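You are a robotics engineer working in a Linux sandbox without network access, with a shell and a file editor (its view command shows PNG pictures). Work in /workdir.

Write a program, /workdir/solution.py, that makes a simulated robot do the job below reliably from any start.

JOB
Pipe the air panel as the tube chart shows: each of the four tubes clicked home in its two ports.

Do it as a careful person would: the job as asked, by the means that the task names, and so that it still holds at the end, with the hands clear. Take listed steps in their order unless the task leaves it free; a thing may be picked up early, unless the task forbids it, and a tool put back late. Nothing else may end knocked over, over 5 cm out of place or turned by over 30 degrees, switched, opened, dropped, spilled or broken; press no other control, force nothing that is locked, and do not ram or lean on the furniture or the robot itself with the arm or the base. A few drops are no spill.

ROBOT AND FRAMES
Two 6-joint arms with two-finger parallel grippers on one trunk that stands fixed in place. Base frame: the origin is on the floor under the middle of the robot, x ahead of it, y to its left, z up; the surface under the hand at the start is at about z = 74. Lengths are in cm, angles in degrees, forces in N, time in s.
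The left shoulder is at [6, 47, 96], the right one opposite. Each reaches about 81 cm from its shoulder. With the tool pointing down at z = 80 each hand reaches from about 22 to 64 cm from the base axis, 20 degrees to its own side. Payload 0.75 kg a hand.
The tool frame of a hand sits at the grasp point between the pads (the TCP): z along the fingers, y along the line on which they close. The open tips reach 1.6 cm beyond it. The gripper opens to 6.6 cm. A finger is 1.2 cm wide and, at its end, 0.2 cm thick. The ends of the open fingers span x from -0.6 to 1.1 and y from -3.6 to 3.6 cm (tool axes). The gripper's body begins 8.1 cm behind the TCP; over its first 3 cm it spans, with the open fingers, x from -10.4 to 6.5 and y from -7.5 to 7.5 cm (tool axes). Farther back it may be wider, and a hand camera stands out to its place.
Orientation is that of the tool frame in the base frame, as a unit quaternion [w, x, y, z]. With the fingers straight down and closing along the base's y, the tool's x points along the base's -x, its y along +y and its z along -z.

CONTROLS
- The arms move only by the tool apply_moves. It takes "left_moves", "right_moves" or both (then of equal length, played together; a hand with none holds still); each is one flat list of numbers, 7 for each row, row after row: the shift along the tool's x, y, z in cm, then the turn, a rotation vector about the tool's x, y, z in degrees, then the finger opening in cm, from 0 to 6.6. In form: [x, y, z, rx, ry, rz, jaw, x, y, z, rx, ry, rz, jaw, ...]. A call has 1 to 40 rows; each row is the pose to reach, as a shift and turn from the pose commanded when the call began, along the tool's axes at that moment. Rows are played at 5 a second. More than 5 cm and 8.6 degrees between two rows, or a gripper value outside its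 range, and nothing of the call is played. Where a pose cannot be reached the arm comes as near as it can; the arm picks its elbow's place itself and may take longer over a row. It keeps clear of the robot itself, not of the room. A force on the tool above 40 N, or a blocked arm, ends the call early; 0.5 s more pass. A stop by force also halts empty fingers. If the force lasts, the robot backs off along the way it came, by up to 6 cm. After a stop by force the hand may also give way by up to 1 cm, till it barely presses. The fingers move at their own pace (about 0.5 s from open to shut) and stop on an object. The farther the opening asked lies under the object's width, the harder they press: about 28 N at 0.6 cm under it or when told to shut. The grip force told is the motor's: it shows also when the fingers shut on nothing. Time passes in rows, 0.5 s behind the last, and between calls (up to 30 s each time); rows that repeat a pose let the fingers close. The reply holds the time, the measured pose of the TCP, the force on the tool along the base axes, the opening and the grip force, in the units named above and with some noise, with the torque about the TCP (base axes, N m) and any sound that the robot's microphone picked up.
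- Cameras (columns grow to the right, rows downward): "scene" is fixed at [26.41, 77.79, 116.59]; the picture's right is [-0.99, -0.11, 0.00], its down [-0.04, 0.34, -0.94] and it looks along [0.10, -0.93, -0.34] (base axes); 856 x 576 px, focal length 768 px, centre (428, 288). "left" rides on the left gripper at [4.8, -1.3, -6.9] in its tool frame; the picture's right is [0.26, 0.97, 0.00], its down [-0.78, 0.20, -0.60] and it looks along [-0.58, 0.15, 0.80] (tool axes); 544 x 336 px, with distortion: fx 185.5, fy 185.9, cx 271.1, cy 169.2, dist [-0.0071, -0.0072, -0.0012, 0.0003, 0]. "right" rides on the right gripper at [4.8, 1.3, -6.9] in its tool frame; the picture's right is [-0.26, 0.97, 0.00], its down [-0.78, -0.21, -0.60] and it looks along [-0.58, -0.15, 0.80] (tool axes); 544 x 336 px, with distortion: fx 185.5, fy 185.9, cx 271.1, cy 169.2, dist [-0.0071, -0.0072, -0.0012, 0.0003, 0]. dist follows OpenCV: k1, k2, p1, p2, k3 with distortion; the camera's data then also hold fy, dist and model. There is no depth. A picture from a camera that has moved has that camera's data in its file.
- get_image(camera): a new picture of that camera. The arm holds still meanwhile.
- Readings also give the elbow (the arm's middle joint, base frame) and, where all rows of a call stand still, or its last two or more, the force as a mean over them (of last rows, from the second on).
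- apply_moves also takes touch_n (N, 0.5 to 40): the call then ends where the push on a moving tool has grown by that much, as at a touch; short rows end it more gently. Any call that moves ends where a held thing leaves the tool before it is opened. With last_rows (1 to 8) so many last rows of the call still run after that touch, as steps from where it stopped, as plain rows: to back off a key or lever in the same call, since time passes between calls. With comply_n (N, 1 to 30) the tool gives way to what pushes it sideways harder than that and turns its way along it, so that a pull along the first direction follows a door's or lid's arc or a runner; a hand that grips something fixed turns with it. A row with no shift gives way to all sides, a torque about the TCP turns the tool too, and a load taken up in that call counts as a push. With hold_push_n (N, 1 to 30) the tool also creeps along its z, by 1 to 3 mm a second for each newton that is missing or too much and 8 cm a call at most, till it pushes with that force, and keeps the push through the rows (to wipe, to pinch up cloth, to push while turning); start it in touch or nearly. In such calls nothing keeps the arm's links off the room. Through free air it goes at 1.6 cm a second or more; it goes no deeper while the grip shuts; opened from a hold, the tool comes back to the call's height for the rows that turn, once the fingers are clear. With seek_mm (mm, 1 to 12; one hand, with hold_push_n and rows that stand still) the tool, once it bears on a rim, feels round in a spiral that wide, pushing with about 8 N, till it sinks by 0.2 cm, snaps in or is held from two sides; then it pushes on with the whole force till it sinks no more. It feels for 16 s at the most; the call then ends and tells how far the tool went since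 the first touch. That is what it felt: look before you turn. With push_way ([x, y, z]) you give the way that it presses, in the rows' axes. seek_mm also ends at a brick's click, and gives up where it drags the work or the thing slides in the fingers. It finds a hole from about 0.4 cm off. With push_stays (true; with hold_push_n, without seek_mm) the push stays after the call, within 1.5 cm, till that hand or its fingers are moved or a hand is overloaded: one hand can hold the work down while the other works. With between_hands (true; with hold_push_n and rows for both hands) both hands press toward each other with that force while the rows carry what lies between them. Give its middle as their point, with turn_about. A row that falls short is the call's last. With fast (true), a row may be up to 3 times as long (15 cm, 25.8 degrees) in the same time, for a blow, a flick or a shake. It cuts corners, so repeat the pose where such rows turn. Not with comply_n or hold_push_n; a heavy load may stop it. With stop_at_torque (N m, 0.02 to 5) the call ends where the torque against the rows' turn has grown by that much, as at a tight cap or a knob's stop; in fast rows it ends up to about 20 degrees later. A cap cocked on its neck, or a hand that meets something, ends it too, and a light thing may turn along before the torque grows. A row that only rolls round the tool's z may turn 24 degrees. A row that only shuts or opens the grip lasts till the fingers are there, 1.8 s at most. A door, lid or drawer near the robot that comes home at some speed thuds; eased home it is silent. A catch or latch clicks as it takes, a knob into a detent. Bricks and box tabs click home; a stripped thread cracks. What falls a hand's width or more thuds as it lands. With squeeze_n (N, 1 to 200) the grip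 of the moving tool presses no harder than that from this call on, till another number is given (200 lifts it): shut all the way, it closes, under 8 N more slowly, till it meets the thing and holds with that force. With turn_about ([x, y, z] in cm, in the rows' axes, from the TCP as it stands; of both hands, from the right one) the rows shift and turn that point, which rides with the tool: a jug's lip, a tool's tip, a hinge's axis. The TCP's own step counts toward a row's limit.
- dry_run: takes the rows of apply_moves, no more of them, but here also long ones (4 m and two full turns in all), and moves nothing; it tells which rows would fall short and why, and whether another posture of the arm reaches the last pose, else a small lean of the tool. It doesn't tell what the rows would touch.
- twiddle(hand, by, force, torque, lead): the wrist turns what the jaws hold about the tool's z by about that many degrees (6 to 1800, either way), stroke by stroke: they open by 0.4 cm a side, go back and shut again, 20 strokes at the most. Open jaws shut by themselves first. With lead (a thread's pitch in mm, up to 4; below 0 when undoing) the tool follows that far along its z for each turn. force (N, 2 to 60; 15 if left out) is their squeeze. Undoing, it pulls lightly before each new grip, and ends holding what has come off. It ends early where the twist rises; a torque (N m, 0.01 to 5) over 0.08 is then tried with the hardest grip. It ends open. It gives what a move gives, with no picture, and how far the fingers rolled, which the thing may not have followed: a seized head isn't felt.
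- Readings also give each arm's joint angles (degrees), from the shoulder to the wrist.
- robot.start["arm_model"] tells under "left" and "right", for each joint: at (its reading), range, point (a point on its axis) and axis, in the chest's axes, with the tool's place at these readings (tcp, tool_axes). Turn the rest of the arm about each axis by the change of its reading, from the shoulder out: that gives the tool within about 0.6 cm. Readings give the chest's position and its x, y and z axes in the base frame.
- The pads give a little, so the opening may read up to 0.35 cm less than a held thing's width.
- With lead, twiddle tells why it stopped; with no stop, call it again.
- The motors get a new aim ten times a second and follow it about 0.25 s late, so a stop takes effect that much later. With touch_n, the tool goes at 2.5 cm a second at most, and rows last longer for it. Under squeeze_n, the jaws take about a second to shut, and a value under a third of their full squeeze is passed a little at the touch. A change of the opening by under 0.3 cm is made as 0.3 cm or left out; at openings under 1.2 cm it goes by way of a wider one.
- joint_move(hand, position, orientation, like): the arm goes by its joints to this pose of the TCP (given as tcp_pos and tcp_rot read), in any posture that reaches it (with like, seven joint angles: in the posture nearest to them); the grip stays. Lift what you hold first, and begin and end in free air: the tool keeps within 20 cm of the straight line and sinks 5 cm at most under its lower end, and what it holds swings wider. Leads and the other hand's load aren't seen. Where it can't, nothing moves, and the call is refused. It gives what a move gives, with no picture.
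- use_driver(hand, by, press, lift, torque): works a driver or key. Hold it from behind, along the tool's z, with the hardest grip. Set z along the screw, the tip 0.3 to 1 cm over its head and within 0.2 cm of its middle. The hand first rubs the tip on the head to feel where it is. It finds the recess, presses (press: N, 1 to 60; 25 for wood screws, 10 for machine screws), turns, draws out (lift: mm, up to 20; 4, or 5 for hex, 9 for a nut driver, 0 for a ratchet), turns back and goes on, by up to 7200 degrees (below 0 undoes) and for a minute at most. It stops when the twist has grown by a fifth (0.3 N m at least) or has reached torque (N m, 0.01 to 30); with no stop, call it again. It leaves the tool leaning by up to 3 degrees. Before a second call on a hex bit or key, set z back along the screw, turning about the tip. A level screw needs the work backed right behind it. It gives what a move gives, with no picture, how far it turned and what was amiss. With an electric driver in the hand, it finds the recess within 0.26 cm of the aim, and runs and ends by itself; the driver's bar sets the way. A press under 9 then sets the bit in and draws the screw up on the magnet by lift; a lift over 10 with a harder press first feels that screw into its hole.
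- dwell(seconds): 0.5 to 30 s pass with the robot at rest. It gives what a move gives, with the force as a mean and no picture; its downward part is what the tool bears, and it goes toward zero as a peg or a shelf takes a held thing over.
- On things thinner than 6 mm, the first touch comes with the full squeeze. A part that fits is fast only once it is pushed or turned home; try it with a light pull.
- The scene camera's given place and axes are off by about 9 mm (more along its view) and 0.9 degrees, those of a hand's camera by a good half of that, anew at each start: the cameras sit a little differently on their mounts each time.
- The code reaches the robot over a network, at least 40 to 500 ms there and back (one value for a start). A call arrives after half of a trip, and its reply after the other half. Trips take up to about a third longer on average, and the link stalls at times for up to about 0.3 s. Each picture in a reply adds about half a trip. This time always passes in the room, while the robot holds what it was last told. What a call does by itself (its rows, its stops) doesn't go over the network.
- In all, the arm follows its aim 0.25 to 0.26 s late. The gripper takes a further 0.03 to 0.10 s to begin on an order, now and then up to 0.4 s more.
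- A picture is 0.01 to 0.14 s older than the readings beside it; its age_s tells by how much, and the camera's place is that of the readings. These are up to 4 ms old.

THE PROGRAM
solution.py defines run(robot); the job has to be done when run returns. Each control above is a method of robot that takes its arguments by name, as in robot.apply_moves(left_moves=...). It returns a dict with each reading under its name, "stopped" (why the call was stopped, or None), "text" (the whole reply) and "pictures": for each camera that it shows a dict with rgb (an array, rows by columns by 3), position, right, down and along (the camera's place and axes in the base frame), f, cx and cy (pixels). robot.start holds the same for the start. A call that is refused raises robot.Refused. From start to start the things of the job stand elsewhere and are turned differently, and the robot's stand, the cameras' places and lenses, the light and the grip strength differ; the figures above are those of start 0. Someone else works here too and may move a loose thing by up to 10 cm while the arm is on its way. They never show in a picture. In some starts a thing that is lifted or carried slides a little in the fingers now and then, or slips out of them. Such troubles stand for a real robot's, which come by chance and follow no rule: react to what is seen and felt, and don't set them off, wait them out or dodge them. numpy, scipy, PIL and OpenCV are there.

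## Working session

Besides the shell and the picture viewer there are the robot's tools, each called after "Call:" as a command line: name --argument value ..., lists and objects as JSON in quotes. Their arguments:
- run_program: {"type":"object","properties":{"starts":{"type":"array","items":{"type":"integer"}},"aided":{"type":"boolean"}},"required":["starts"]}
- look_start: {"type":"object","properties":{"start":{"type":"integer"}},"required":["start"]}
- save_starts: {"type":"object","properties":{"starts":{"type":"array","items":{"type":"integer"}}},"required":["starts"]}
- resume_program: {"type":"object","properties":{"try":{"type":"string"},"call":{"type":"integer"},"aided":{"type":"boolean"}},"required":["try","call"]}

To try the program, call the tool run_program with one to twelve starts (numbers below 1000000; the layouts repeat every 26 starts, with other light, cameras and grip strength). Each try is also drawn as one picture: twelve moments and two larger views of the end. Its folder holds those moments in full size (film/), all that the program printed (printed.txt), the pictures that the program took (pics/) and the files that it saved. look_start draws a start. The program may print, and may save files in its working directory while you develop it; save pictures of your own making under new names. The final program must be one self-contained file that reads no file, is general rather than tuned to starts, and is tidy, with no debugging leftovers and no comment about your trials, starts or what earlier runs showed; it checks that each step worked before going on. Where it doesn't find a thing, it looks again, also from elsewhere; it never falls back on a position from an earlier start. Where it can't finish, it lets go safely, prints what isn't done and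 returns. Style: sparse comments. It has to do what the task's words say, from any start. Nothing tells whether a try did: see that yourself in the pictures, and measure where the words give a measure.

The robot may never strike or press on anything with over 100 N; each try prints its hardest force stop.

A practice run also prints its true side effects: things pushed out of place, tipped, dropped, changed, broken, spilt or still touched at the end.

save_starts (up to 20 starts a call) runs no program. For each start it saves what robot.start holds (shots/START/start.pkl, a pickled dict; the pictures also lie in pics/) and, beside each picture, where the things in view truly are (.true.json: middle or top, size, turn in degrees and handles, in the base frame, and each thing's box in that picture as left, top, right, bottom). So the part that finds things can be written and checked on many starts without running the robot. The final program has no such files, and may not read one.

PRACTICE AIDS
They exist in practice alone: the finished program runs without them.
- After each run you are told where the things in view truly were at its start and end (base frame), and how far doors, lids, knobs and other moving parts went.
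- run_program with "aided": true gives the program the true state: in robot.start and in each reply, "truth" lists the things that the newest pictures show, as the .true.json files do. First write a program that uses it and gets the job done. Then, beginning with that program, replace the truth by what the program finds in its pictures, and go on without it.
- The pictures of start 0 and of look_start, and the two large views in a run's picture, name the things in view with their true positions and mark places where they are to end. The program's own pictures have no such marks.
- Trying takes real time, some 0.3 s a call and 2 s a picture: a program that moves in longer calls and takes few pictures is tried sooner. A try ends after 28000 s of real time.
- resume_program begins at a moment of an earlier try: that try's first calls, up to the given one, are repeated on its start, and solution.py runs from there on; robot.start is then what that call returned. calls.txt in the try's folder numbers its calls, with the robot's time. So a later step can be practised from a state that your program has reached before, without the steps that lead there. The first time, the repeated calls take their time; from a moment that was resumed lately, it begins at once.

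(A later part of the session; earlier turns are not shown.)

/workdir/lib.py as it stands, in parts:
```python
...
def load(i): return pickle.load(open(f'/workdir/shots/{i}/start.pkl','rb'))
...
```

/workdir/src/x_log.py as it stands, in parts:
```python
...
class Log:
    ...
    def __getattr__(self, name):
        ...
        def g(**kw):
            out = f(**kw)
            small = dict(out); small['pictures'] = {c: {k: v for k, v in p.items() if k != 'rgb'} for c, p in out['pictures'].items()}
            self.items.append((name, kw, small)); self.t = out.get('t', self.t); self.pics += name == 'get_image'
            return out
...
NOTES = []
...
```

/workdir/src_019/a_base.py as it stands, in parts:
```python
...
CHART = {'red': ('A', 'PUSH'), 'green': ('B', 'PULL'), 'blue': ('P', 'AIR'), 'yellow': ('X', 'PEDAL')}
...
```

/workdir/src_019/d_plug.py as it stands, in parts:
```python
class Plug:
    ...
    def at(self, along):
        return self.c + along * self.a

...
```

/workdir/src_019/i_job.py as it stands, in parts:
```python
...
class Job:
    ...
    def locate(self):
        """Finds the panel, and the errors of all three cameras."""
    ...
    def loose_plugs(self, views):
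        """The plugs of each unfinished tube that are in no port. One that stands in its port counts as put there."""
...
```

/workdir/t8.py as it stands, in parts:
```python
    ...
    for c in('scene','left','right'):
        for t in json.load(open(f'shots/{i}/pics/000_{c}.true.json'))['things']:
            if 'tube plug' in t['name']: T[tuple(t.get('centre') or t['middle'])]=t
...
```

```bash
cd /workdir && for s in 11 3 18 15 22; do echo "## $s"; grep -E '====|!!!!|lay ' runs/019_start$s/notes.txt | cut -c1-150; done
```

```text
## 11
  1 p0   0s ==== pipe left blue [38.58 19.86 74.76] 52 [0.00 0.00 -1.00] None -2.95 0
 16 p4  36s lay 3.70 [40.47 -6.39 76.41] [0.00 -1.00 -0.04]
 32 p8  72s ==== pipe left blue [39.37 -6.94 74.76] 52 [0.00 0.00 -1.00] None -1.35 0
 47 p12 109s lay 5.48 [38.98 -6.61 76.05] [-0.00 -1.00 -0.00]
 62 p16 134s ==== pipe right blue [39.06 -7.52 74.99] 65 [0.05 0.27 -0.96] None -0.69 0
 77 p20 167s lay 5.60 [40.62 5.33 76.34] [-0.02 1.00 0.00]
 93 p24 202s ==== pipe left red [35.68 16.13 74.76] 52 [0.00 0.00 -1.00] A 3.59 0
147 p38 316s ==== pipe right red [34.93 -8.52 74.76] 68 [-0.03 0.26 -0.97] PUSH 5.24 0
199 p52 426s ==== pipe right yellow [30.42 -2.80 74.76] 52 [0.00 0.00 -1.00] None -4.34 0
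214 p56 462s lay 1.67 [36.18 5.04 76.39] [0.00 1.00 -0.06]
229 p60 487s ==== pipe right green [31.01 8.67 74.76] 60 [0.00 0.00 -1.00] B 1.77 0
283 p74 607s ==== pipe right green [34.05 -21.31 75.81] 52 [0.55 0.19 -0.82] PULL 1.54 0
295 p77 632s !!!! trouble the plug has slid in the fingers
295 p77 632s lay 2.32 [33.51 -19.21 77.73] [-0.71 -0.55 -0.44]
319 p84 663s ==== pipe right green [32.23 -20.92 75.41] 60 [0.37 0.02 -0.93] PULL 3.84 0
331 p87 690s !!!! trouble the plug has slid in the fingers
331 p87 690s lay 2.39 [37.83 -24.25 77.61] [-0.46 -0.81 -0.38]
355 p94 724s ==== pipe right green [37.04 -25.40 75.60] 60 [0.42 0.27 -0.87] PULL 1.44 0
407 p108 835s ==== pipe right blue [41.64 -22.88 74.76] 52 [0.00 0.00 -1.00] P 1.87 0
457 p122 938s ==== pipe left blue [41.17 13.19 75.89] 60 [0.48 -0.00 -0.88] AIR 3.73 0
473 p127 970s !!!! trouble the plug has slid in the fingers
473 p127 970s lay 5.20 [32.83 13.91 77.30] [-0.75 0.61 -0.28]
497 p134 1003s ==== pipe left blue [32.97 14.03 75.38] 60 [0.33 0.14 -0.93] AIR 3.66 0
547 p148 1105s ==== pipe right yellow [34.00 -25.29 74.78] 52 [-0.00 0.27 -0.96] X 2.78 0
596 p162 1208s ==== pipe left yellow [36.79 17.04 75.21] 52 [0.43 -0.02 -0.90] PEDAL 1.43 0
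## 3
  1 p0   0s ==== pipe right red [38.79 3.68 74.76] 68 [0.00 0.00 -1.00] A 2.43 0
 56 p14 125s ==== pipe right red [38.62 -23.07 75.69] 60 [0.33 0.39 -0.86] PUSH 1.75 0
108 p28 240s ==== pipe left blue [31.57 -6.93 74.76] 52 [0.00 0.00 -1.00] P 3.60 0
164 p42 366s ==== pipe left blue [38.89 20.75 75.29] 60 [0.34 -0.13 -0.93] AIR 3.57 0
219 p56 485s ==== pipe right green [31.17 13.27 74.76] 60 [0.00 0.00 -1.00] B 2.53 0
273 p70 610s ==== pipe right green [36.18 -23.97 75.44] 52 [0.39 0.09 -0.92] PULL 1.20 0
330 p84 741s ==== pipe left yellow [24.94 14.18 74.76] 52 [0.00 0.00 -1.00] PEDAL 3.88 0
338 p86 764s !!!! trouble out of reach
357 p92 789s ==== pipe left yellow [22.99 -16.97 74.76] 52 [-0.26 0.00 -0.97] PEDAL 4.67 0
414 p106 918s ==== pipe left yellow [26.11 20.08 75.38] 52 [0.34 0.09 -0.94] X 3.74 0
516 p129 1166s !!!! trouble the stem did not go in
516 p129 1166s lay 4.96 [27.57 15.77 76.91] [-0.87 -0.00 -0.50]
540 p136 1200s ==== pipe left yellow [34.23 22.57 76.93] 52 [0.38 0.92 -0.02] X 5.99 0
## 18
  1 p0   0s ==== pipe right red [37.21 -25.02 74.76] 52 [0.00 0.00 -1.00] A 2.18 0
 52 p14 101s ==== pipe left red [38.91 16.47 75.49] 52 [0.36 -0.18 -0.91] PUSH 2.07 0
 68 p19 132s !!!! trouble the plug left the fingers
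 68 p19 132s lay 3.81 [33.74 8.42 78.75] [-0.66 0.56 -0.50]
 92 p26 164s ==== pipe left red [30.73 12.46 75.17] 68 [0.25 -0.16 -0.95] PUSH 2.61 0
146 p40 274s ==== pipe right green [31.43 -22.18 74.76] 52 [0.00 0.00 -1.00] B 2.75 0
201 p55 389s ==== pipe right green [35.00 6.85 75.82] 60 [0.60 0.16 -0.79] PULL 5.18 0
255 p69 501s ==== pipe left blue [34.32 -14.36 74.76] 52 [0.00 0.00 -1.00] P 2.75 0
312 p83 619s ==== pipe left blue [36.70 18.23 75.37] 52 [0.30 -0.03 -0.95] AIR 1.45 0
362 p97 714s ==== pipe left yellow [27.48 24.99 74.76] 52 [0.00 0.00 -1.00] PEDAL 1.65 0
427 p113 854s ==== pipe left yellow [40.10 1.81 75.60] 68 [0.41 0.06 -0.91] X 4.44 0
## 15
  1 p0   0s ==== pipe left red [36.86 30.34 74.76] 52 [0.00 0.00 -1.00] A 1.47 0
 52 p14  97s ==== pipe right red [39.28 -9.29 75.27] 52 [0.29 0.33 -0.90] PUSH 2.97 0
105 p26 196s ==== pipe left blue [34.15 -12.11 74.76] 52 [0.00 0.00 -1.00] P 1.99 0
161 p40 308s ==== pipe left blue [37.39 25.22 75.02] 60 [0.27 0.05 -0.96] AIR 3.97 0
215 p54 404s ==== pipe left green [29.01 22.71 74.76] 52 [0.00 0.00 -1.00] B 4.59 0
227 p57 430s !!!! trouble the plug has slid in the fingers
230 p58 433s lay 1.80 [33.02 3.58 76.74] [-0.18 -0.98 -0.00]
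255 p65 473s ==== pipe left yellow [31.83 33.95 74.93] 60 [0.02 0.20 -0.98] PEDAL 1.37 0
307 p79 573s ==== pipe left yellow [39.12 9.17 75.62] 68 [0.41 0.07 -0.91] X 4.35 0
359 p93 662s ==== pipe left green [39.73 33.22 74.92] 60 [0.27 0.16 -0.95] B 4.39 0
411 p107 760s ==== pipe right green [36.21 -6.90 75.18] 60 [0.39 -0.05 -0.92] PULL 2.04 0
## 22
  1 p0   0s ==== pipe left red [38.53 21.04 74.76] 60 [0.00 0.00 -1.00] A 4.07 0
 51 p14 102s ==== pipe right red [39.61 -17.16 75.09] 60 [0.31 0.04 -0.95] PUSH 2.00 0
104 p28 212s ==== pipe right green [26.67 -26.43 74.76] 60 [0.00 0.00 -1.00] B 2.46 0
161 p42 340s ==== pipe right green [33.95 7.44 75.59] 60 [0.45 0.23 -0.86] PULL 4.15 0
212 p56 446s ==== pipe right blue [32.29 -9.07 74.76] 68 [0.00 0.00 -1.00] P 2.74 0
263 p70 558s ==== pipe left blue [34.21 19.76 76.08] 52 [0.06 -0.68 -0.73] AIR 3.48 0
341 p88 730s ==== pipe left yellow [25.23 -11.82 74.76] 52 [-0.26 -0.02 -0.97] PEDAL 3.09 0
401 p102 862s ==== pipe left yellow [41.17 30.08 74.76] 68 [0.00 0.00 -1.00] X 5.00 0
413 p105 889s !!!! trouble the plug has slid in the fingers
413 p105 889s lay 3.97 [32.27 28.65 77.28] [-0.69 0.53 -0.50]
437 p112 920s ==== pipe left yellow [30.05 18.61 75.56] 52 [0.35 0.35 -0.87] X 2.72 0
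```

```bash
cd /workdir && awk '$1>=283 && $1<=335' runs/019_start11/notes.txt | grep -vE 'path|found|prio|seat' | cut -c1-200; echo; awk '$1>=457 && $1<=473' runs/019_start11/notes.txt | grep -vE 'path|found|prio|seat'| cut -c1-200; echo; awk '$1>=52 && $1<=70' runs/019_start18/notes.txt | grep -vE 'path|found|prio|seat'| cut -c1-200
```

```text
283 p74 607s ==== pipe right green [34.05 -21.31 75.81] 52 [0.55 0.19 -0.82] PULL 1.54 0
288 p75 618s   look right 39 [-0.17 -0.07 -0.08]
288 p75 618s   plug [34.07 -21.38 75.77] [-0.75 -0.35 -0.57] 0.77 off [-2.04 -0.29 2.98] [-3.28 -0.62 3.43]
290 p76 622s   look right 30 [0.05 0.03 -0.00]
290 p76 622s   plug [34.12 -21.39 75.74] [-0.75 -0.35 -0.57] 0.76 off [0.24 -0.04 0.30] [-0.36 0.47 0.13]
291 p76 626s   down [-0.38 -0.07 0.43]
292 p76 628s   down [0.00 -0.07 0.03] [-2.50 -2.90 1.30]
293 p76 630s   grip 1.37
295 p77 632s   look right 11 [0.00 0.00 0.00]
295 p77 632s   held [1.07 0.01 1.70] 61.72 [89] free [1.08 0.01 1.69] 62.24 0.80 1.37
295 p77 632s       est-truth rad/tan/z [-0.08 0.03 -0.14] tilt 64.90 66
295 p77 632s   along 0.95 bite 0.54
295 p77 632s !!!! trouble the plug has slid in the fingers
295 p77 632s lay 2.32 [33.51 -19.21 77.73] [-0.71 -0.55 -0.44]
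298 p78 637s   look right 16 [0.00 0.00 0.00]
310 p80 655s   look left 108 [-0.03 0.01 0.02]
311 p81 655s   look right 65 [0.13 0.04 -0.04]
317 p83 663s   look left 171 [-0.07 0.07 -0.04]
318 p84 663s   look right 143 [-0.01 -0.13 0.08]
319 p84 663s ==== pipe right green [32.23 -20.92 75.41] 60 [0.37 0.02 -0.93] PULL 3.84 0
324 p85 676s   look right 27 [0.00 0.00 0.00]
324 p85 676s   plug [32.30 -21.04 75.64] [-0.92 -0.15 -0.37] 0.81 off [-1.66 -0.24 2.95] [-2.94 0.63 6.28]
326 p86 680s   look right 20 [0.00 0.00 0.00]
326 p86 680s   plug [32.33 -21.07 75.59] [-0.92 -0.16 -0.37] 0.78 off [0.04 -0.15 -0.05] [-0.47 -0.46 0.62]
327 p86 683s   down [-0.32 0.06 0.51]
328 p86 685s   down [0.09 -0.02 -0.03] [-2.20 -1.90 1.50]
329 p86 687s   grip 1.37
331 p87 690s   look right 20 [0.00 0.00 0.00]
331 p87 690s   held [-0.02 -0.02 1.70] 65.76 [79] free [-0.02 -0.02 1.70] 65.76 0.84 1.37
331 p87 690s       est-truth rad/tan/z [-0.14 0.12 -0.10] tilt 74.10 78
331 p87 690s   along -0.04 bite -0.00
331 p87 690s !!!! trouble the plug has slid in the fingers
331 p87 690s lay 2.39 [37.83 -24.25 77.61] [-0.46 -0.81 -0.38]
334 p88 696s   look right 23 [0.00 0.00 0.00]

457 p122 938s ==== pipe left blue [41.17 13.19 75.89] 60 [0.48 -0.00 -0.88] AIR 3.73 0
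462 p123 949s   look left 94 [0.10 0.17 -0.11]
462 p123 949s   plug [41.18 12.93 75.50] [-0.88 -0.01 -0.48] 0.94 off [-1.75 -0.13 3.61] [0.18 0.69 -0.01]
464 p124 952s   look left 66 [0.03 -0.03 0.06]
464 p124 952s   plug [41.19 12.93 75.47] [-0.88 -0.01 -0.48] 0.95 off [-0.02 0.10 0.24] [-0.11 0.45 0.15]
465 p124 956s   down [-0.35 0.09 0.36]
466 p124 958s   down [-0.03 0.02 0.04] [-2.40 2.60 1.40]
467 p124 960s   grip 1.37
469 p125 962s   look left 82 [-0.02 -0.01 0.02]
469 p125 962s   held [0.29 -0.01 1.52] 67.14 [70] free [0.34 -0.02 1.48] 65.55 0.83 1.37
469 p125 962s       est-truth rad/tan/z [-0.04 -0.01 -0.07] tilt 68.45 72
469 p125 962s insert AIR 10 3.06
472 p126 970s   look left 31 [-0.05 0.25 0.01]
473 p127 970s   held [0.28 0.01 1.68] 71.84 [34, 37] free [0.32 -0.02 1.48] 71.15 0.61 1.37
473 p127 970s       est-truth rad/tan/z [0.01 0.08 -0.05] tilt 4.94 4
473 p127 970s   tip [-0.19 0.41 2.53] tilt 4.94
473 p127 970s   along 0.20 bite 0.10
473 p127 970s !!!! trouble the plug has slid in the fingers
473 p127 970s lay 5.20 [32.83 13.91 77.30] [-0.75 0.61 -0.28]

 52 p14 101s ==== pipe left red [38.91 16.47 75.49] 52 [0.36 -0.18 -0.91] PUSH 2.07 0
 57 p15 112s   look left 66 [-0.31 -0.20 -0.02]
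 57 p15 112s   plug [38.84 16.47 75.44] [-0.79 0.47 -0.40] 0.89 off [-2.03 0.37 3.25] [1.97 0.23 -3.48]
 59 p16 115s   look left 22 [0.00 0.00 0.00]
 59 p16 115s   plug [38.85 16.48 75.48] [-0.79 0.48 -0.40] 0.89 off [0.09 0.11 0.01] [0.40 -0.19 -0.38]
 60 p16 118s   down [-0.01 0.27 0.51]
 61 p16 121s   down [-0.10 -0.23 0.09] [-1.90 1.80 1.70]
 62 p16 122s   grip 1.33
 64 p17 125s   look left 0 [0.00 0.00 0.00]
 64 p17 125s   held [0.12 0.06 1.58] 48.10 [74] free [0.13 0.06 1.57] 48.24 0.84 1.33
 64 p17 125s       est-truth rad/tan/z [0.02 -0.17 -0.23] tilt 63.07 68
 64 p17 125s insert PUSH -70 1.58
 67 p18 132s   look left 142 [0.06 0.15 -0.10]
 68 p19 132s !!!! trouble the plug left the fingers
 68 p19 132s lay 3.81 [33.74 8.42 78.75] [-0.66 0.56 -0.50]
```

```bash
cd /workdir && awk '$1>=414 && $1<=600' runs/019_start3/notes.txt | grep -vE 'path|found|prio|seat|    at |    in ' | cut -c1-180 | head -120
```

```text
414 p106 918s ==== pipe left yellow [26.11 20.08 75.38] 52 [0.34 0.09 -0.94] X 3.74 0
419 p107 929s   look left 0 [0.00 0.00 0.00]
419 p107 929s   plug [26.11 19.80 75.37] [-0.87 -0.33 -0.36] 0.90 off [-2.11 -0.37 2.48] [-1.61 -1.32 4.91]
421 p108 933s   look left 0 [0.00 0.00 0.00]
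421 p108 933s   plug [26.10 19.77 75.41] [-0.87 -0.33 -0.36] 0.90 off [-0.00 0.16 0.09] [-0.10 -0.08 0.04]
422 p108 936s   down [-0.16 -0.07 0.52]
423 p108 939s   down [-0.24 0.28 -0.19] [-1.90 1.80 2.10]
424 p108 940s   grip 1.35
426 p109 943s   look left 0 [0.00 0.00 0.00]
426 p109 943s   held [0.17 0.09 1.13] 48.50 [70] free [0.18 0.08 1.11] 48.64 0.83 1.35
426 p109 943s       est-truth rad/tan/z [0.11 0.14 -0.31] tilt 65.23 61
426 p109 943s insert X 25 3.22
429 p110 950s   look left 177 [-0.10 0.06 -0.27]
430 p111 950s   held [0.25 0.05 0.90] 43.46 [45, 10] free [0.13 0.07 1.18] 45.34 0.66 1.35
430 p111 950s       est-truth rad/tan/z [0.19 0.12 -0.01] tilt 4.73 4
430 p111 950s   tip [-0.48 0.48 1.27] tilt 4.73
432 p112 955s   look left 193 [0.00 -0.01 0.02]
433 p113 955s   held [0.24 0.02 0.84] 40.76 [62, 13] free [0.22 0.03 0.91] 41.89 0.70 1.35
433 p113 955s       est-truth rad/tan/z [0.19 0.08 -0.00] tilt 3.47 2
433 p113 955s   tip [0.11 0.60 0.68] tilt 3.47
433 p113 955s   spot 0.00 0.00
435 p113 963s    peck [-0.00 -0.06 -0.03] [-4.20 5.20 5.90]
440 p114 974s   look left 176 [0.02 0.02 0.01]
441 p115 974s   held [0.25 0.02 0.83] 39.21 [62, 13] free [0.23 0.03 0.88] 40.75 0.70 1.35
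441 p115 974s       est-truth rad/tan/z [0.19 0.06 -0.03] tilt 4.75 2
441 p115 974s   tip [0.26 -0.41 0.35] tilt 4.75
443 p116 979s   look left 186 [-0.01 -0.01 -0.00]
444 p117 979s   held [0.27 0.01 0.83] 39.09 [58, 10] free [0.25 0.02 0.87] 35.30 0.64 1.35
444 p117 979s       est-truth rad/tan/z [0.17 0.05 0.04] tilt 0.22 6
444 p117 979s   tip [0.14 0.05 1.02] tilt 0.22
444 p117 979s   spot 0.00 0.00
448 p117 992s    peck [0.05 -0.11 -0.03] [-4.20 3.50 4.80]
453 p118 1004s   look left 177 [-0.01 0.02 0.02]
454 p119 1004s   held [0.27 0.01 0.82] 39.27 [56, 11] free [0.24 0.02 0.89] 37.29 0.69 1.35
454 p119 1004s       est-truth rad/tan/z [0.11 0.07 -0.01] tilt 0.42 6
454 p119 1004s   tip [0.17 -0.46 0.57] tilt 0.42
454 p119 1004s   spot 0.00 0.00
456 p119 1011s    peck [0.04 0.05 -0.02] [-2.50 3.70 3.50]
461 p120 1024s   look left 185 [0.01 -0.02 0.01]
462 p121 1024s   held [0.27 0.02 0.85] 40.99 [58, 9] free [0.23 0.03 0.92] 42.38 0.67 1.35
462 p121 1024s       est-truth rad/tan/z [0.17 0.01 0.04] tilt 2.15 6
462 p121 1024s   tip [-0.12 0.19 0.42] tilt 2.15
462 p121 1024s   spot -0.10 -0.00
465 p121 1033s    peck [0.05 0.05 -0.02] [-1.90 2.10 4.90]
470 p122 1045s   look left 174 [0.00 0.00 0.01]
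471 p123 1045s   held [0.27 0.02 0.83] 40.39 [56, 10] free [0.21 0.04 0.95] 39.67 0.69 1.35
471 p123 1045s       est-truth rad/tan/z [0.13 0.05 0.00] tilt 1.70 6
471 p123 1045s   tip [-0.24 0.01 0.68] tilt 1.70
471 p123 1045s   spot -0.05 -0.00
475 p123 1058s    peck [0.02 -0.16 -0.01] [-1.40 3.00 4.10]
480 p124 1070s   look left 177 [-0.03 -0.02 -0.02]
481 p125 1070s   held [0.26 0.02 0.84] 38.99 [56, 11] free [0.24 0.03 0.88] 39.84 0.64 1.35
481 p125 1070s       est-truth rad/tan/z [0.23 0.07 -0.02] tilt 0.95 6
481 p125 1070s   tip [0.09 -0.32 0.56] tilt 0.95
481 p125 1070s   spot 0.10 0.00
483 p125 1077s    peck [-0.03 0.01 -0.04] [-3.00 2.40 3.50]
491 p126 1099s   look left 181 [0.03 0.02 -0.02]
492 p127 1099s   held [0.27 0.01 0.83] 39.37 [57, 10] free [0.21 0.03 0.94] 40.42 0.69 1.35
492 p127 1099s       est-truth rad/tan/z [0.21 0.06 -0.05] tilt 0.71 6
492 p127 1099s   tip [0.16 -0.13 0.43] tilt 0.71
492 p127 1099s   spot -0.15 -0.00
497 p127 1113s    peck [-0.00 0.01 -0.05] [-1.90 1.30 3.90]
505 p128 1134s   look left 188 [-0.01 -0.00 0.04]
506 p129 1134s   held [0.26 0.01 0.82] 39.28 [57, 9] free [0.22 0.03 0.91] 42.08 0.65 1.35
506 p129 1134s       est-truth rad/tan/z [0.17 0.12 -0.01] tilt 0.48 7
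506 p129 1134s   tip [-0.21 -0.08 0.37] tilt 0.48
506 p129 1134s   spot 0.25 0.00
508 p129 1142s    peck [-0.01 -0.01 -0.08] [-1.00 2.80 1.50]
516 p129 1166s !!!! trouble the stem did not go in
516 p129 1166s lay 4.96 [27.57 15.77 76.91] [-0.87 -0.00 -0.50]
519 p130 1173s   look left 13 [0.00 0.00 0.00]
531 p132 1191s   look left 32 [-0.31 -0.01 0.31]
532 p133 1191s   look right 43 [-0.06 0.04 0.15]
538 p135 1200s   look left 82 [0.25 0.10 -0.14]
539 p136 1200s   look right 60 [0.03 0.07 0.02]
540 p136 1200s ==== pipe left yellow [34.23 22.57 76.93] 52 [0.38 0.92 -0.02] X 5.99 0
545 p137 1215s   look left 25 [0.00 0.00 0.00]
545 p137 1215s   plug [34.21 22.62 76.69] [0.10 -0.06 -0.99] 0.58 off [-1.77 -0.45 2.13] [-1.75 -2.75 -0.02]
547 p138 1219s   look left 16 [0.00 0.00 0.00]
547 p138 1219s   plug [34.21 22.57 76.73] [0.12 -0.07 -0.99] 0.68 off [-0.04 0.10 0.09] [0.06 -1.42 0.26]
548 p138 1222s   down [-0.06 -0.20 0.02]
549 p138 1225s   down [0.05 0.01 0.04] [-0.20 0.60 0.40]
550 p138 1226s   grip 1.32
552 p139 1229s   look left 35 [0.11 0.08 -0.05]
552 p139 1229s   held [0.36 0.03 1.18] 49.86 [59] free [0.36 0.02 1.17] 49.92 0.73 1.32
552 p139 1229s       est-truth rad/tan/z [0.20 0.07 -0.00] tilt 8.40 8
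552 p139 1229s insert X 25 3.27
555 p140 1235s   look left 177 [-0.15 -0.11 -0.31]
556 p141 1235s   held [0.44 -0.00 1.09] 50.55 [48, 22] free [0.34 0.02 1.26] 50.98 0.70 1.32
556 p141 1235s       est-truth rad/tan/z [0.00 0.01 0.03] tilt 1.71 2
556 p141 1235s   tip [-0.26 0.08 1.51] tilt 1.71
556 p141 1235s   spot 0.00 0.00
561 p141 1250s    peck [-0.10 0.08 -0.38] [-1.30 3.10 3.40]
564 p142 1256s   look left 193 [0.04 -0.07 0.19]
565 p143 1256s   held [0.39 -0.02 1.10] 50.51 [40, 21] free [0.36 0.00 1.22] 50.90 0.59 1.32
565 p143 1256s       est-truth rad/tan/z [-0.01 0.01 0.01] tilt 2.31 2
565 p143 1256s   in [0.02 0.00 -0.71] 2.31
569 p144 1265s   look left 179 [-0.01 -0.03 0.02]
569 p144 1265s   stands [0.04 0.01 0.63] [0.04 0.03 -1.00] 0.90
569 p144 1265s   heel [-0.20 -0.17 0.16]
570 p144 1269s   heel [0.12 -0.02 0.05]
573 p144 1277s   press 10 [-0.08 0.13 0.33] [0.90 -0.30 9.70] 0.53
574 p144 1280s     ['heard: snap']
574 p144 1280s   press 17 [-0.13 0.09 -0.30] [0.30 -0.70 15.00] 0.53
577 p145 1284s   look left 162 [-0.03 -0.00 0.00]
577 p145 1284s   stands [0.00 0.09 0.03] [0.05 -0.02 -1.00] 0.72
585 p147 1298s   look left 94 [0.05 0.04 0.05]
586 p148 1298s   look right 45 [-0.00 -0.08 -0.06]
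```

```bash
cd /workdir && cat t9.py lib.py; ls shots | wc -l; du -sh shots runs; df -h . | tail -1
```

```text
from lib import *
import sys
for i in map(int,sys.argv[1:]) if sys.argv[1:] else range(26):
    class F:
        start=load(i); Refused=KeyError
        def dry_run(**kw): return {'text':''}
    NOTES.clear(); t0=time.time(); j=Job(F); v=j.locate(); t1=time.time(); w=j.choose(v,j.loose_plugs(v))
    if w.port: x=j.planner.place(w.arm,in_grip(w.plug.colour,w.slant),w.port,trail(w.plug.a))
    else:
        c,s=j.planner.rest(w.arm,in_grip(w.plug.colour,w.slant),w.plug.c); x=('%.1f'%c,s[-1][0],s[-1][1]@in_grip('',w.slant).a)
    print(i,j.panel.origin[:2].round(),'%.1f'%w.cost,w.arm.side,w.plug.colour,w.plug.c.round(),w.slant,w.port,*x,w.back,'%.1f'%(time.time()-t1))
import glob, pickle, numpy as np, os
for _f in sorted(glob.glob('/workdir/src/[a-x]_*.py')): exec(compile(open(_f).read(),_f,'exec'))
np.set_printoptions(precision=2,suppress=True,linewidth=170)
def load(i): return pickle.load(open(f'/workdir/shots/{i}/start.pkl','rb'))
def grid(ims,cols,out='v/z.png'):
    ims=list(ims)
    while len(ims)%cols: ims.append(ims[0]*0)
    cv2.imwrite(out,np.vstack([np.hstack(ims[i:i+cols]) for i in range(0,len(ims),cols)]))
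def canvas(v,k=2): return cv2.resize(np.clip(v.rgb,0,255).astype(np.uint8)[...,::-1],None,fx=k,fy=k,interpolation=cv2.INTER_CUBIC)
def dots(im,px,k=2,col=(255,0,255),r=0):
    for q in np.reshape(px,(-1,2)):
        cv2.circle(im,(int(round((q[0]+.5)*k-.5)),int(round((q[1]+.5)*k-.5))),r,col,-1)
26
97M	shots
2.5G	runs
/dev/vda        252G  5.4G   76G   7% /
```

Call:
save_starts --starts '[100,101,102,103,104,105,106,107,108,109,110,111,112,113,114,115,116,117,118,119]'

```text
shots/100: start.pkl, pics/000_scene.true.json, pics/000_right.true.json, pics/000_left.true.json
shots/101: start.pkl, pics/000_scene.true.json, pics/000_right.true.json, pics/000_left.true.json
shots/102: start.pkl, pics/000_scene.true.json, pics/000_right.true.json, pics/000_left.true.json
shots/103: start.pkl, pics/000_scene.true.json, pics/000_right.true.json, pics/000_left.true.json
shots/104: start.pkl, pics/000_scene.true.json, pics/000_right.true.json, pics/000_left.true.json
shots/105: start.pkl, pics/000_scene.true.json, pics/000_right.true.json, pics/000_left.true.json
shots/106: start.pkl, pics/000_scene.true.json, pics/000_right.true.json, pics/000_left.true.json
shots/107: start.pkl, pics/000_scene.true.json, pics/000_right.true.json, pics/000_left.true.json
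shots/108: start.pkl, pics/000_scene.true.json, pics/000_right.true.json, pics/000_left.true.json
shots/109: start.pkl, pics/000_scene.true.json, pics/000_right.true.json, pics/000_left.true.json
shots/110: start.pkl, pics/000_scene.true.json, pics/000_right.true.json, pics/000_left.true.json
shots/111: start.pkl, pics/000_scene.true.json, pics/000_right.true.json, pics/000_left.true.json
shots/112: start.pkl, pics/000_scene.true.json, pics/000_right.true.json, pics/000_left.true.json
shots/113: start.pkl, pics/000_scene.true.json, pics/000_right.true.json, pics/000_left.true.json
shots/114: start.pkl, pics/000_scene.true.json, pics/000_right.true.json, pics/000_left.true.json
shots/115: start.pkl, pics/000_scene.true.json, pics/000_right.true.json, pics/000_left.true.json
shots/116: start.pkl, pics/000_scene.true.json, pics/000_right.true.json, pics/000_left.true.json
shots/117: start.pkl, pics/000_scene.true.json, pics/000_right.true.json, pics/000_left.true.json
shots/118: start.pkl, pics/000_scene.true.json, pics/000_right.true.json, pics/000_left.true.json
shots/119: start.pkl, pics/000_scene.true.json, pics/000_right.true.json, pics/000_left.true.json
```

Call:
save_starts --starts '[120,121,122,123,124,125,126,127,128,129,130,131,132,133,134,135,136,137,138,139]'

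```text
shots/120: start.pkl, pics/000_scene.true.json, pics/000_right.true.json, pics/000_left.true.json
shots/121: start.pkl, pics/000_scene.true.json, pics/000_right.true.json, pics/000_left.true.json
shots/122: start.pkl, pics/000_scene.true.json, pics/000_right.true.json, pics/000_left.true.json
shots/123: start.pkl, pics/000_scene.true.json, pics/000_right.true.json, pics/000_left.true.json
shots/124: start.pkl, pics/000_scene.true.json, pics/000_right.true.json, pics/000_left.true.json
shots/125: start.pkl, pics/000_scene.true.json, pics/000_right.true.json, pics/000_left.true.json
shots/126: start.pkl, pics/000_scene.true.json, pics/000_right.true.json, pics/000_left.true.json
shots/127: start.pkl, pics/000_scene.true.json, pics/000_right.true.json, pics/000_left.true.json
shots/128: start.pkl, pics/000_scene.true.json, pics/000_right.true.json, pics/000_left.true.json
shots/129: start.pkl, pics/000_scene.true.json, pics/000_right.true.json, pics/000_left.true.json
shots/130: start.pkl, pics/000_scene.true.json, pics/000_right.true.json, pics/000_left.true.json
shots/131: start.pkl, pics/000_scene.true.json, pics/000_right.true.json, pics/000_left.true.json
shots/132: start.pkl, pics/000_scene.true.json, pics/000_right.true.json, pics/000_left.true.json
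shots/133: start.pkl, pics/000_scene.true.json, pics/000_right.true.json, pics/000_left.true.json
shots/134: start.pkl, pics/000_scene.true.json, pics/000_right.true.json, pics/000_left.true.json
shots/135: start.pkl, pics/000_scene.true.json, pics/000_right.true.json, pics/000_left.true.json
shots/136: start.pkl, pics/000_scene.true.json, pics/000_right.true.json, pics/000_left.true.json
shots/137: start.pkl, pics/000_scene.true.json, pics/000_right.true.json, pics/000_left.true.json
shots/138: start.pkl, pics/000_scene.true.json, pics/000_right.true.json, pics/000_left.true.json
shots/139: start.pkl, pics/000_scene.true.json, pics/000_right.true.json, pics/000_left.true.json
```

Call:
save_starts --starts '[140,141,142,143,144,145,146,147,148,149,150,151,152,153,154,155,156,157,158,159]'

```text
shots/140: start.pkl, pics/000_scene.true.json, pics/000_right.true.json, pics/000_left.true.json
shots/141: start.pkl, pics/000_scene.true.json, pics/000_right.true.json, pics/000_left.true.json
shots/142: start.pkl, pics/000_scene.true.json, pics/000_right.true.json, pics/000_left.true.json
shots/143: start.pkl, pics/000_scene.true.json, pics/000_right.true.json, pics/000_left.true.json
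shots/144: start.pkl, pics/000_scene.true.json, pics/000_right.true.json, pics/000_left.true.json
shots/145: start.pkl, pics/000_scene.true.json, pics/000_right.true.json, pics/000_left.true.json
shots/146: start.pkl, pics/000_scene.true.json, pics/000_right.true.json, pics/000_left.true.json
shots/147: start.pkl, pics/000_scene.true.json, pics/000_right.true.json, pics/000_left.true.json
shots/148: start.pkl, pics/000_scene.true.json, pics/000_right.true.json, pics/000_left.true.json
shots/149: start.pkl, pics/000_scene.true.json, pics/000_right.true.json, pics/000_left.true.json
shots/150: start.pkl, pics/000_scene.true.json, pics/000_right.true.json, pics/000_left.true.json
shots/151: start.pkl, pics/000_scene.true.json, pics/000_right.true.json, pics/000_left.true.json
shots/152: start.pkl, pics/000_scene.true.json, pics/000_right.true.json, pics/000_left.true.json
shots/153: start.pkl, pics/000_scene.true.json, pics/000_right.true.json, pics/000_left.true.json
shots/154: start.pkl, pics/000_scene.true.json, pics/000_right.true.json, pics/000_left.true.json
shots/155: start.pkl, pics/000_scene.true.json, pics/000_right.true.json, pics/000_left.true.json
shots/156: start.pkl, pics/000_scene.true.json, pics/000_right.true.json, pics/000_left.true.json
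shots/157: start.pkl, pics/000_scene.true.json, pics/000_right.true.json, pics/000_left.true.json
shots/158: start.pkl, pics/000_scene.true.json, pics/000_right.true.json, pics/000_left.true.json
shots/159: start.pkl, pics/000_scene.true.json, pics/000_right.true.json, pics/000_left.true.json
```

Call:
save_starts --starts '[160,161,162,163,164,165,166,167,168,169,170,171,172,173,174,175,176,177,178,179]'

```text
shots/160: start.pkl, pics/000_scene.true.json, pics/000_right.true.json, pics/000_left.true.json
shots/161: start.pkl, pics/000_scene.true.json, pics/000_right.true.json, pics/000_left.true.json
shots/162: start.pkl, pics/000_scene.true.json, pics/000_right.true.json, pics/000_left.true.json
shots/163: start.pkl, pics/000_scene.true.json, pics/000_right.true.json, pics/000_left.true.json
shots/164: start.pkl, pics/000_scene.true.json, pics/000_right.true.json, pics/000_left.true.json
shots/165: start.pkl, pics/000_scene.true.json, pics/000_right.true.json, pics/000_left.true.json
shots/166: start.pkl, pics/000_scene.true.json, pics/000_right.true.json, pics/000_left.true.json
shots/167: start.pkl, pics/000_scene.true.json, pics/000_right.true.json, pics/000_left.true.json
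shots/168: start.pkl, pics/000_scene.true.json, pics/000_right.true.json, pics/000_left.true.json
shots/169: start.pkl, pics/000_scene.true.json, pics/000_right.true.json, pics/000_left.true.json
shots/170: start.pkl, pics/000_scene.true.json, pics/000_right.true.json, pics/000_left.true.json
shots/171: start.pkl, pics/000_scene.true.json, pics/000_right.true.json, pics/000_left.true.json
shots/172: start.pkl, pics/000_scene.true.json, pics/000_right.true.json, pics/000_left.true.json
shots/173: start.pkl, pics/000_scene.true.json, pics/000_right.true.json, pics/000_left.true.json
shots/174: start.pkl, pics/000_scene.true.json, pics/000_right.true.json, pics/000_left.true.json
shots/175: start.pkl, pics/000_scene.true.json, pics/000_right.true.json, pics/000_left.true.json
shots/176: start.pkl, pics/000_scene.true.json, pics/000_right.true.json, pics/000_left.true.json
shots/177: start.pkl, pics/000_scene.true.json, pics/000_right.true.json, pics/000_left.true.json
shots/178: start.pkl, pics/000_scene.true.json, pics/000_right.true.json, pics/000_left.true.json
shots/179: start.pkl, pics/000_scene.true.json, pics/000_right.true.json, pics/000_left.true.json
```

```bash
cd /workdir && python3 -c "
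import json
d=json.load(open('shots/100/pics/000_scene.true.json'))
d=d if isinstance(d,list) else d.get('things',d)
for t in d: print(str(t)[:230])
"
```

```text
{'name': 'blue air tube', 'centre': [33.7, 6.3, 74.4], 'corners': [[32.2, -8.2, 74.7], [32.2, -8.2, 74.7], [35.1, 20.9, 74.7], [35.1, 20.9, 74.7]], 'top_z': 74.8, 'box': [324, 345, 438, 483]}
{'name': 'blue tube plug', 'centre': [35.3, 22.6, 74.7], 'size': [1.5, 1.5, 4.0], 'yaw': 2.0, 'tilt': 90, 'foot_top_z': [74.0, 75.5], 'box': [299, 478, 329, 512]}
{'name': 'blue tube plug', 'centre': [32.1, -10.0, 74.7], 'size': [1.5, 1.5, 4.0], 'yaw': 3.0, 'tilt': 90, 'foot_top_z': [74.0, 75.5], 'box': [431, 332, 449, 352]}
{'name': 'yellow air tube', 'centre': [24.3, 3.9, 74.4], 'corners': [[23.0, 18.5, 74.7], [24.9, -10.7, 74.7], [24.9, -10.7, 74.7], [23.0, 18.5, 74.7]], 'top_z': 74.8, 'box': [445, 345, 497, 492]}
{'name': 'yellow tube plug', 'centre': [22.9, 20.3, 74.7], 'size': [1.5, 1.5, 4.0], 'yaw': 11.0, 'tilt': 90, 'foot_top_z': [74.0, 75.5], 'box': [433, 489, 454, 525]}
{'name': 'yellow tube plug', 'centre': [25.0, -12.4, 74.7], 'size': [1.5, 1.5, 4.0], 'yaw': 11.0, 'tilt': 90, 'foot_top_z': [74.0, 75.5], 'box': [490, 331, 504, 352]}
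{'name': 'red air tube', 'centre': [38.9, 5.1, 74.4], 'corners': [[39.1, 19.7, 74.7], [38.7, -9.5, 74.7], [38.7, -9.5, 74.7], [39.1, 19.7, 74.7]], 'top_z': 74.8, 'box': [292, 333, 395, 467]}
{'name': 'red tube plug', 'centre': [39.1, 21.5, 74.7], 'size': [1.5, 1.5, 4.0], 'yaw': 5.0, 'tilt': 90, 'foot_top_z': [74.0, 75.5], 'box': [270, 463, 298, 496]}
{'name': 'red tube plug', 'centre': [38.7, -11.3, 74.7], 'size': [1.5, 1.5, 4.0], 'yaw': 3.0, 'tilt': 90, 'foot_top_z': [74.0, 75.5], 'box': [388, 320, 405, 339]}
{'name': 'green air tube', 'centre': [29.0, -11.1, 74.4], 'corners': [[26.3, -25.5, 74.7], [26.3, -25.5, 74.7], [31.2, 3.3, 74.7], [31.2, 3.3, 74.7]], 'top_z': 74.8, 'box': [417, 295, 510, 393]}
{'name': 'green tube plug', 'centre': [31.5, 5.1, 74.7], 'size': [1.5, 1.5, 4.0], 'yaw': 44.0, 'tilt': 90, 'foot_top_z': [74.0, 75.5], 'box': [398, 390, 422, 414]}
{'name': 'green tube plug', 'centre': [26.0, -27.2, 74.7], 'size': [1.5, 1.5, 4.0], 'yaw': 1.0, 'tilt': 90, 'foot_top_z': [74.0, 75.5], 'box': [504, 285, 519, 301]}
```

```bash
cd /workdir && cat > t11.py <<'E'
from lib import *
import sys, json
for i in map(int,sys.argv[1:]):
    class F:
        start=load(i); Refused=KeyError
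        def dry_run(**kw): return {'text':''}
    T={}
    for c in ('scene','left','right'):
        d=json.load(open(f'shots/{i}/pics/000_{c}.true.json')); d=d if isinstance(d,list) else d.get('things',d)
        for t in d: T[t['name'],tuple(t.get('centre',()))]=t
    NOTES.clear()
    try:
        j=Job(F); v=j.locate(); L=j.loose_plugs(v)
    except Exception as e:
        print(i,'FAIL',repr(e)); continue
    goods=[n.split()[2] for n in NOTES if n.startswith('init')]
    err=[];miss=[]
    for c in CHART:
        P=[np.array(k[1]) for k in T if k[0]==c+' tube plug']
        for p in L[c]:
            e=min(np.linalg.norm(p.at(.7)-q) for q in P); err.append(e)
            if e>1.2: miss.append((c,'false',p.c.round(1),round(p.cover,2)))
        if len(L[c])<2: miss.append((c,len(L[c])))
    s=F.start['pictures']
    print(i,i%26,j.panel.origin[:2].round(1),goods,'maxerr %.1f'%max(err),'mincov %.2f'%min(p.cover for c in L for p in L[c]),'light',[int(s[c]['rgb'].mean()) for c in ('scene','left','right')],miss)
E
(python3 t11.py $(seq 100 139) > /tmp/a.txt 2>&1 &  python3 t11.py $(seq 140 179) > /tmp/b.txt 2>&1; wait); cat /tmp/a.txt /tmp/b.txt | cut -c1-200
```

```text
100 22 [47.2 -0.3] ['144', '111'] maxerr 0.4 mincov 0.53 light [121, 118, 139] []
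101 23 [47.3 -0.3] ['119', '119'] maxerr 0.7 mincov 0.64 light [127, 109, 113] []
102 24 [47.5  5.2] ['164', '105'] maxerr 0.7 mincov 1.06 light [127, 146, 118] []
103 25 [ 47.3 -10.7] ['131', '184'] maxerr 0.5 mincov 0.64 light [138, 108, 129] []
104 0 [47.2 -0.8] ['114', '125'] maxerr 0.9 mincov 1.27 light [122, 119, 123] []
105 1 [47.3  9.4] ['235', '129'] maxerr 0.8 mincov 0.49 light [121, 150, 114] [('blue', 1)]
106 2 [47.1 -5.7] ['166', '202'] maxerr 0.8 mincov 0.48 light [131, 115, 120] [('green', 1)]
107 3 [46.8  0.3] ['264', '77'] maxerr 1.2 mincov 0.49 light [129, 120, 123] []
108 4 [46.9  0.1] ['127', '178'] maxerr 1.0 mincov 0.54 light [131, 120, 128] []
109 5 [47.1  9.3] ['205', '91'] maxerr 0.6 mincov 0.55 light [118, 109, 133] []
110 6 [52.   9.2] ['86', '94'] maxerr 0.6 mincov 1.03 light [131, 125, 87] []
111 7 [47.  -0.8] ['127', '94'] maxerr 0.7 mincov 0.46 light [121, 89, 111] []
112 8 [47. 10.] ['247', '148'] maxerr 2.2 mincov 0.53 light [111, 106, 95] [('red', 'false', array([51.5,  6.9, 75.1]), np.float64(0.63))]
113 9 [47.1 -4.7] ['296', '95'] maxerr 0.8 mincov 0.54 light [114, 125, 121] []
114 10 [47.1 -9.7] ['118', '183'] maxerr 1.3 mincov 0.55 light [132, 127, 122] [('yellow', 'false', array([ 22.8, -28.9,  74.8]), np.float64(0.62))]
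115 11 [47.5 -0.3] ['105', '112'] maxerr 1.8 mincov 0.47 light [128, 117, 109] [('blue', 'false', array([52.5,  0.9, 76.7]), np.float64(0.47))]
116 12 [47.1 -5.3] ['140', '192'] maxerr 0.3 mincov 0.44 light [71, 123, 108] []
117 13 [52. 10.] ['266', '73'] maxerr 1.0 mincov 0.52 light [123, 127, 121] []
118 14 [ 47.2 -10. ] ['142', '139'] maxerr 0.5 mincov 0.47 light [122, 102, 99] []
119 15 [47.2  9.2] ['210', '136'] maxerr 0.9 mincov 0.68 light [107, 133, 118] []
120 16 [51.9  9.5] ['166', '36'] maxerr 0.7 mincov 0.50 light [128, 108, 105] []
121 17 [47.5  4.8] ['179', '99'] maxerr 0.5 mincov 0.97 light [116, 129, 124] []
122 18 [47.1 -0.3] ['123', '109'] maxerr 0.4 mincov 1.08 light [128, 124, 118] []
123 19 [47.4  5. ] ['122', '87'] maxerr 0.7 mincov 0.58 light [125, 118, 108] []
124 20 [52.1  9.8] ['203', '58'] maxerr 0.5 mincov 1.02 light [142, 116, 112] []
125 21 [46.9 -5.7] ['153', '183'] maxerr 0.8 mincov 0.66 light [134, 121, 121] []
126 22 [47.1 -0.4] ['159', '173'] maxerr 0.3 mincov 1.25 light [145, 124, 116] []
127 23 [47.3 -0.4] ['257', '96'] maxerr 0.4 mincov 1.26 light [132, 128, 116] []
128 24 [47.9  4.7] ['247', '70'] maxerr 1.1 mincov 0.65 light [121, 107, 104] []
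129 25 [ 47.2 -10.5] ['154', '206'] maxerr 0.5 mincov 0.47 light [121, 108, 127] []
130 0 [47.2 -0.9] ['91', '156'] maxerr 1.3 mincov 0.66 light [137, 141, 108] [('yellow', 'false', array([ 25. , -11.6,  74.8]), np.float64(0.66))]
131 1 [47.1  9.5] ['187', '125'] maxerr 0.7 mincov 0.56 light [130, 120, 103] []
132 2 [46.9 -5.7] ['147', '132'] maxerr 1.0 mincov 1.23 light [114, 124, 111] [('green', 1)]
133 3 [46.3 -0.2] ['116', '103'] maxerr 1.1 mincov 0.49 light [114, 118, 108] []
134 4 [46.9  0.1] ['118', '111'] maxerr 0.8 mincov 0.52 light [140, 118, 106] []
135 5 [47.1  9.4] ['172', '164'] maxerr 0.5 mincov 0.69 light [115, 111, 114] []
136 6 [52.2  9.3] ['105', '98'] maxerr 0.8 mincov 1.06 light [125, 129, 125] []
137 7 [47.3 -0.4] ['153', '145'] maxerr 0.3 mincov 0.52 light [128, 107, 115] []
138 8 [46.9 10.1] ['146', '124'] maxerr 0.9 mincov 0.64 light [113, 110, 106] [('red', 1)]
139 9 [46.9 -5. ] ['252', '124'] maxerr 0.7 mincov 0.48 light [125, 134, 125] []
140 10 [47.2 -9.5] ['154', '122'] maxerr 0.7 mincov 0.49 light [138, 126, 128] []
141 11 [47.6 -0.4] ['141', '122'] maxerr 1.2 mincov 0.47 light [137, 134, 129] []
142 12 [47.2 -5.1] ['154', '177'] maxerr 0.8 mincov 0.68 light [124, 125, 97] []
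143 13 [51.9 10.4] ['129', '42'] maxerr 0.9 mincov 0.67 light [108, 121, 99] []
144 14 [47.1 -9.9] ['140', '121'] maxerr 0.5 mincov 0.43 light [118, 102, 107] []
145 15 [47.1  9.3] ['103', '161'] maxerr 25.6 mincov 0.33 light [142, 153, 113] [('yellow', 'false', array([ 23.2, -22.2,  74.8]), np.float64(0.33))]
146 16 [52.3  9.8] ['249', '62'] maxerr 0.7 mincov 0.99 light [121, 118, 110] []
147 17 [47.3  4.7] ['136', '124'] maxerr 0.6 mincov 1.13 light [125, 127, 100] []
148 18 [47.2 -0.3] ['106', '183'] maxerr 0.4 mincov 0.69 light [108, 126, 107] []
149 19 [47.2  4.5] ['147', '93'] maxerr 0.3 mincov 0.68 light [111, 122, 122] []
150 20 [52.1  9.7] ['113', '64'] maxerr 1.1 mincov 0.29 light [129, 111, 131] []
151 21 [46.9 -5.6] ['150', '157'] maxerr 0.6 mincov 1.23 light [119, 127, 126] [('yellow', 1)]
152 22 [47.2 -0.3] ['148', '216'] maxerr 0.6 mincov 0.53 light [125, 114, 102] []
153 23 [47.2 -0.3] ['92', '91'] maxerr 0.3 mincov 0.69 light [115, 132, 92] []
154 24 [47.4  5.1] ['166', '103'] maxerr 0.5 mincov 0.44 light [113, 124, 114] []
155 25 [ 47.2 -10.7] ['103', '172'] maxerr 0.6 mincov 0.47 light [103, 116, 114] []
156 0 [47.3 -0.7] ['243', '130'] maxerr 0.7 mincov 0.57 light [125, 129, 123] []
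157 1 [47.3  9.6] ['210', '176'] maxerr 0.6 mincov 0.47 light [124, 135, 112] []
158 2 [46.9 -5.6] ['137', '201'] maxerr 0.9 mincov 1.13 light [131, 105, 119] [('green', 1)]
159 3 [46.4 -0.1] ['112', '129'] maxerr 1.2 mincov 0.63 light [130, 123, 117] [('blue', 'false', array([33.6, 24.5, 75. ]), np.float64(1.92))]
160 4 [46.8 -0.5] ['136', '115'] maxerr 0.9 mincov 0.39 light [101, 115, 119] []
161 5 [47.2  9.5] ['161', '136'] maxerr 0.4 mincov 0.58 light [109, 129, 107] []
162 6 [52.2  9.3] ['161', '74'] maxerr 0.6 mincov 0.92 light [127, 129, 114] []
163 7 [47.2 -0.4] ['119', '121'] maxerr 0.5 mincov 0.48 light [111, 123, 115] []
164 8 [46.9 10.1] ['234', '148'] maxerr 0.8 mincov 0.57 light [118, 134, 96] []
165 9 [46.9 -4.8] ['136', '192'] maxerr 0.8 mincov 0.55 light [140, 110, 115] []
166 10 [47.  -9.7] ['88', '182'] maxerr 0.7 mincov 0.49 light [106, 122, 127] []
167 11 [47.4 -0.5] ['130', '155'] maxerr 7.7 mincov 0.36 light [120, 109, 112] [('blue', 'false', array([37.3, 12.9, 74.9]), np.float64(0.36))]
168 12 [47.  -5.4] ['100', '160'] maxerr 0.5 mincov 1.04 light [128, 112, 122] []
169 13 [51.8 10.2] ['167', '87'] maxerr 0.8 mincov 0.52 light [123, 124, 121] []
170 14 [46.7 -9.8] ['97', '117'] maxerr 0.9 mincov 0.48 light [142, 122, 101] []
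171 15 [47.1  9.1] ['259', '108'] maxerr 0.8 mincov 0.70 light [127, 122, 106] []
172 16 [52.1  9.9] ['192', '82'] maxerr 0.5 mincov 0.59 light [131, 109, 107] []
173 17 [47.5  4.2] ['197', '76'] maxerr 0.9 mincov 0.78 light [142, 136, 114] []
174 18 [47.1 -0.3] ['112', '212'] maxerr 0.5 mincov 0.61 light [128, 131, 115] []
175 19 [47.2  4.6] ['136', '105'] maxerr 0.7 mincov 1.24 light [128, 116, 107] []
176 20 [52.2  9.5] ['211', '76'] maxerr 0.6 mincov 1.02 light [133, 114, 102] []
177 21 [47.  -5.5] ['141', '179'] maxerr 0.8 mincov 0.68 light [124, 109, 117] []
178 22 [47.2 -0.3] ['153', '156'] maxerr 0.7 mincov 0.58 light [139, 114, 129] []
179 23 [47.  -0.6] ['237', '94'] maxerr 0.5 mincov 0.66 light [114, 137, 121] []
```

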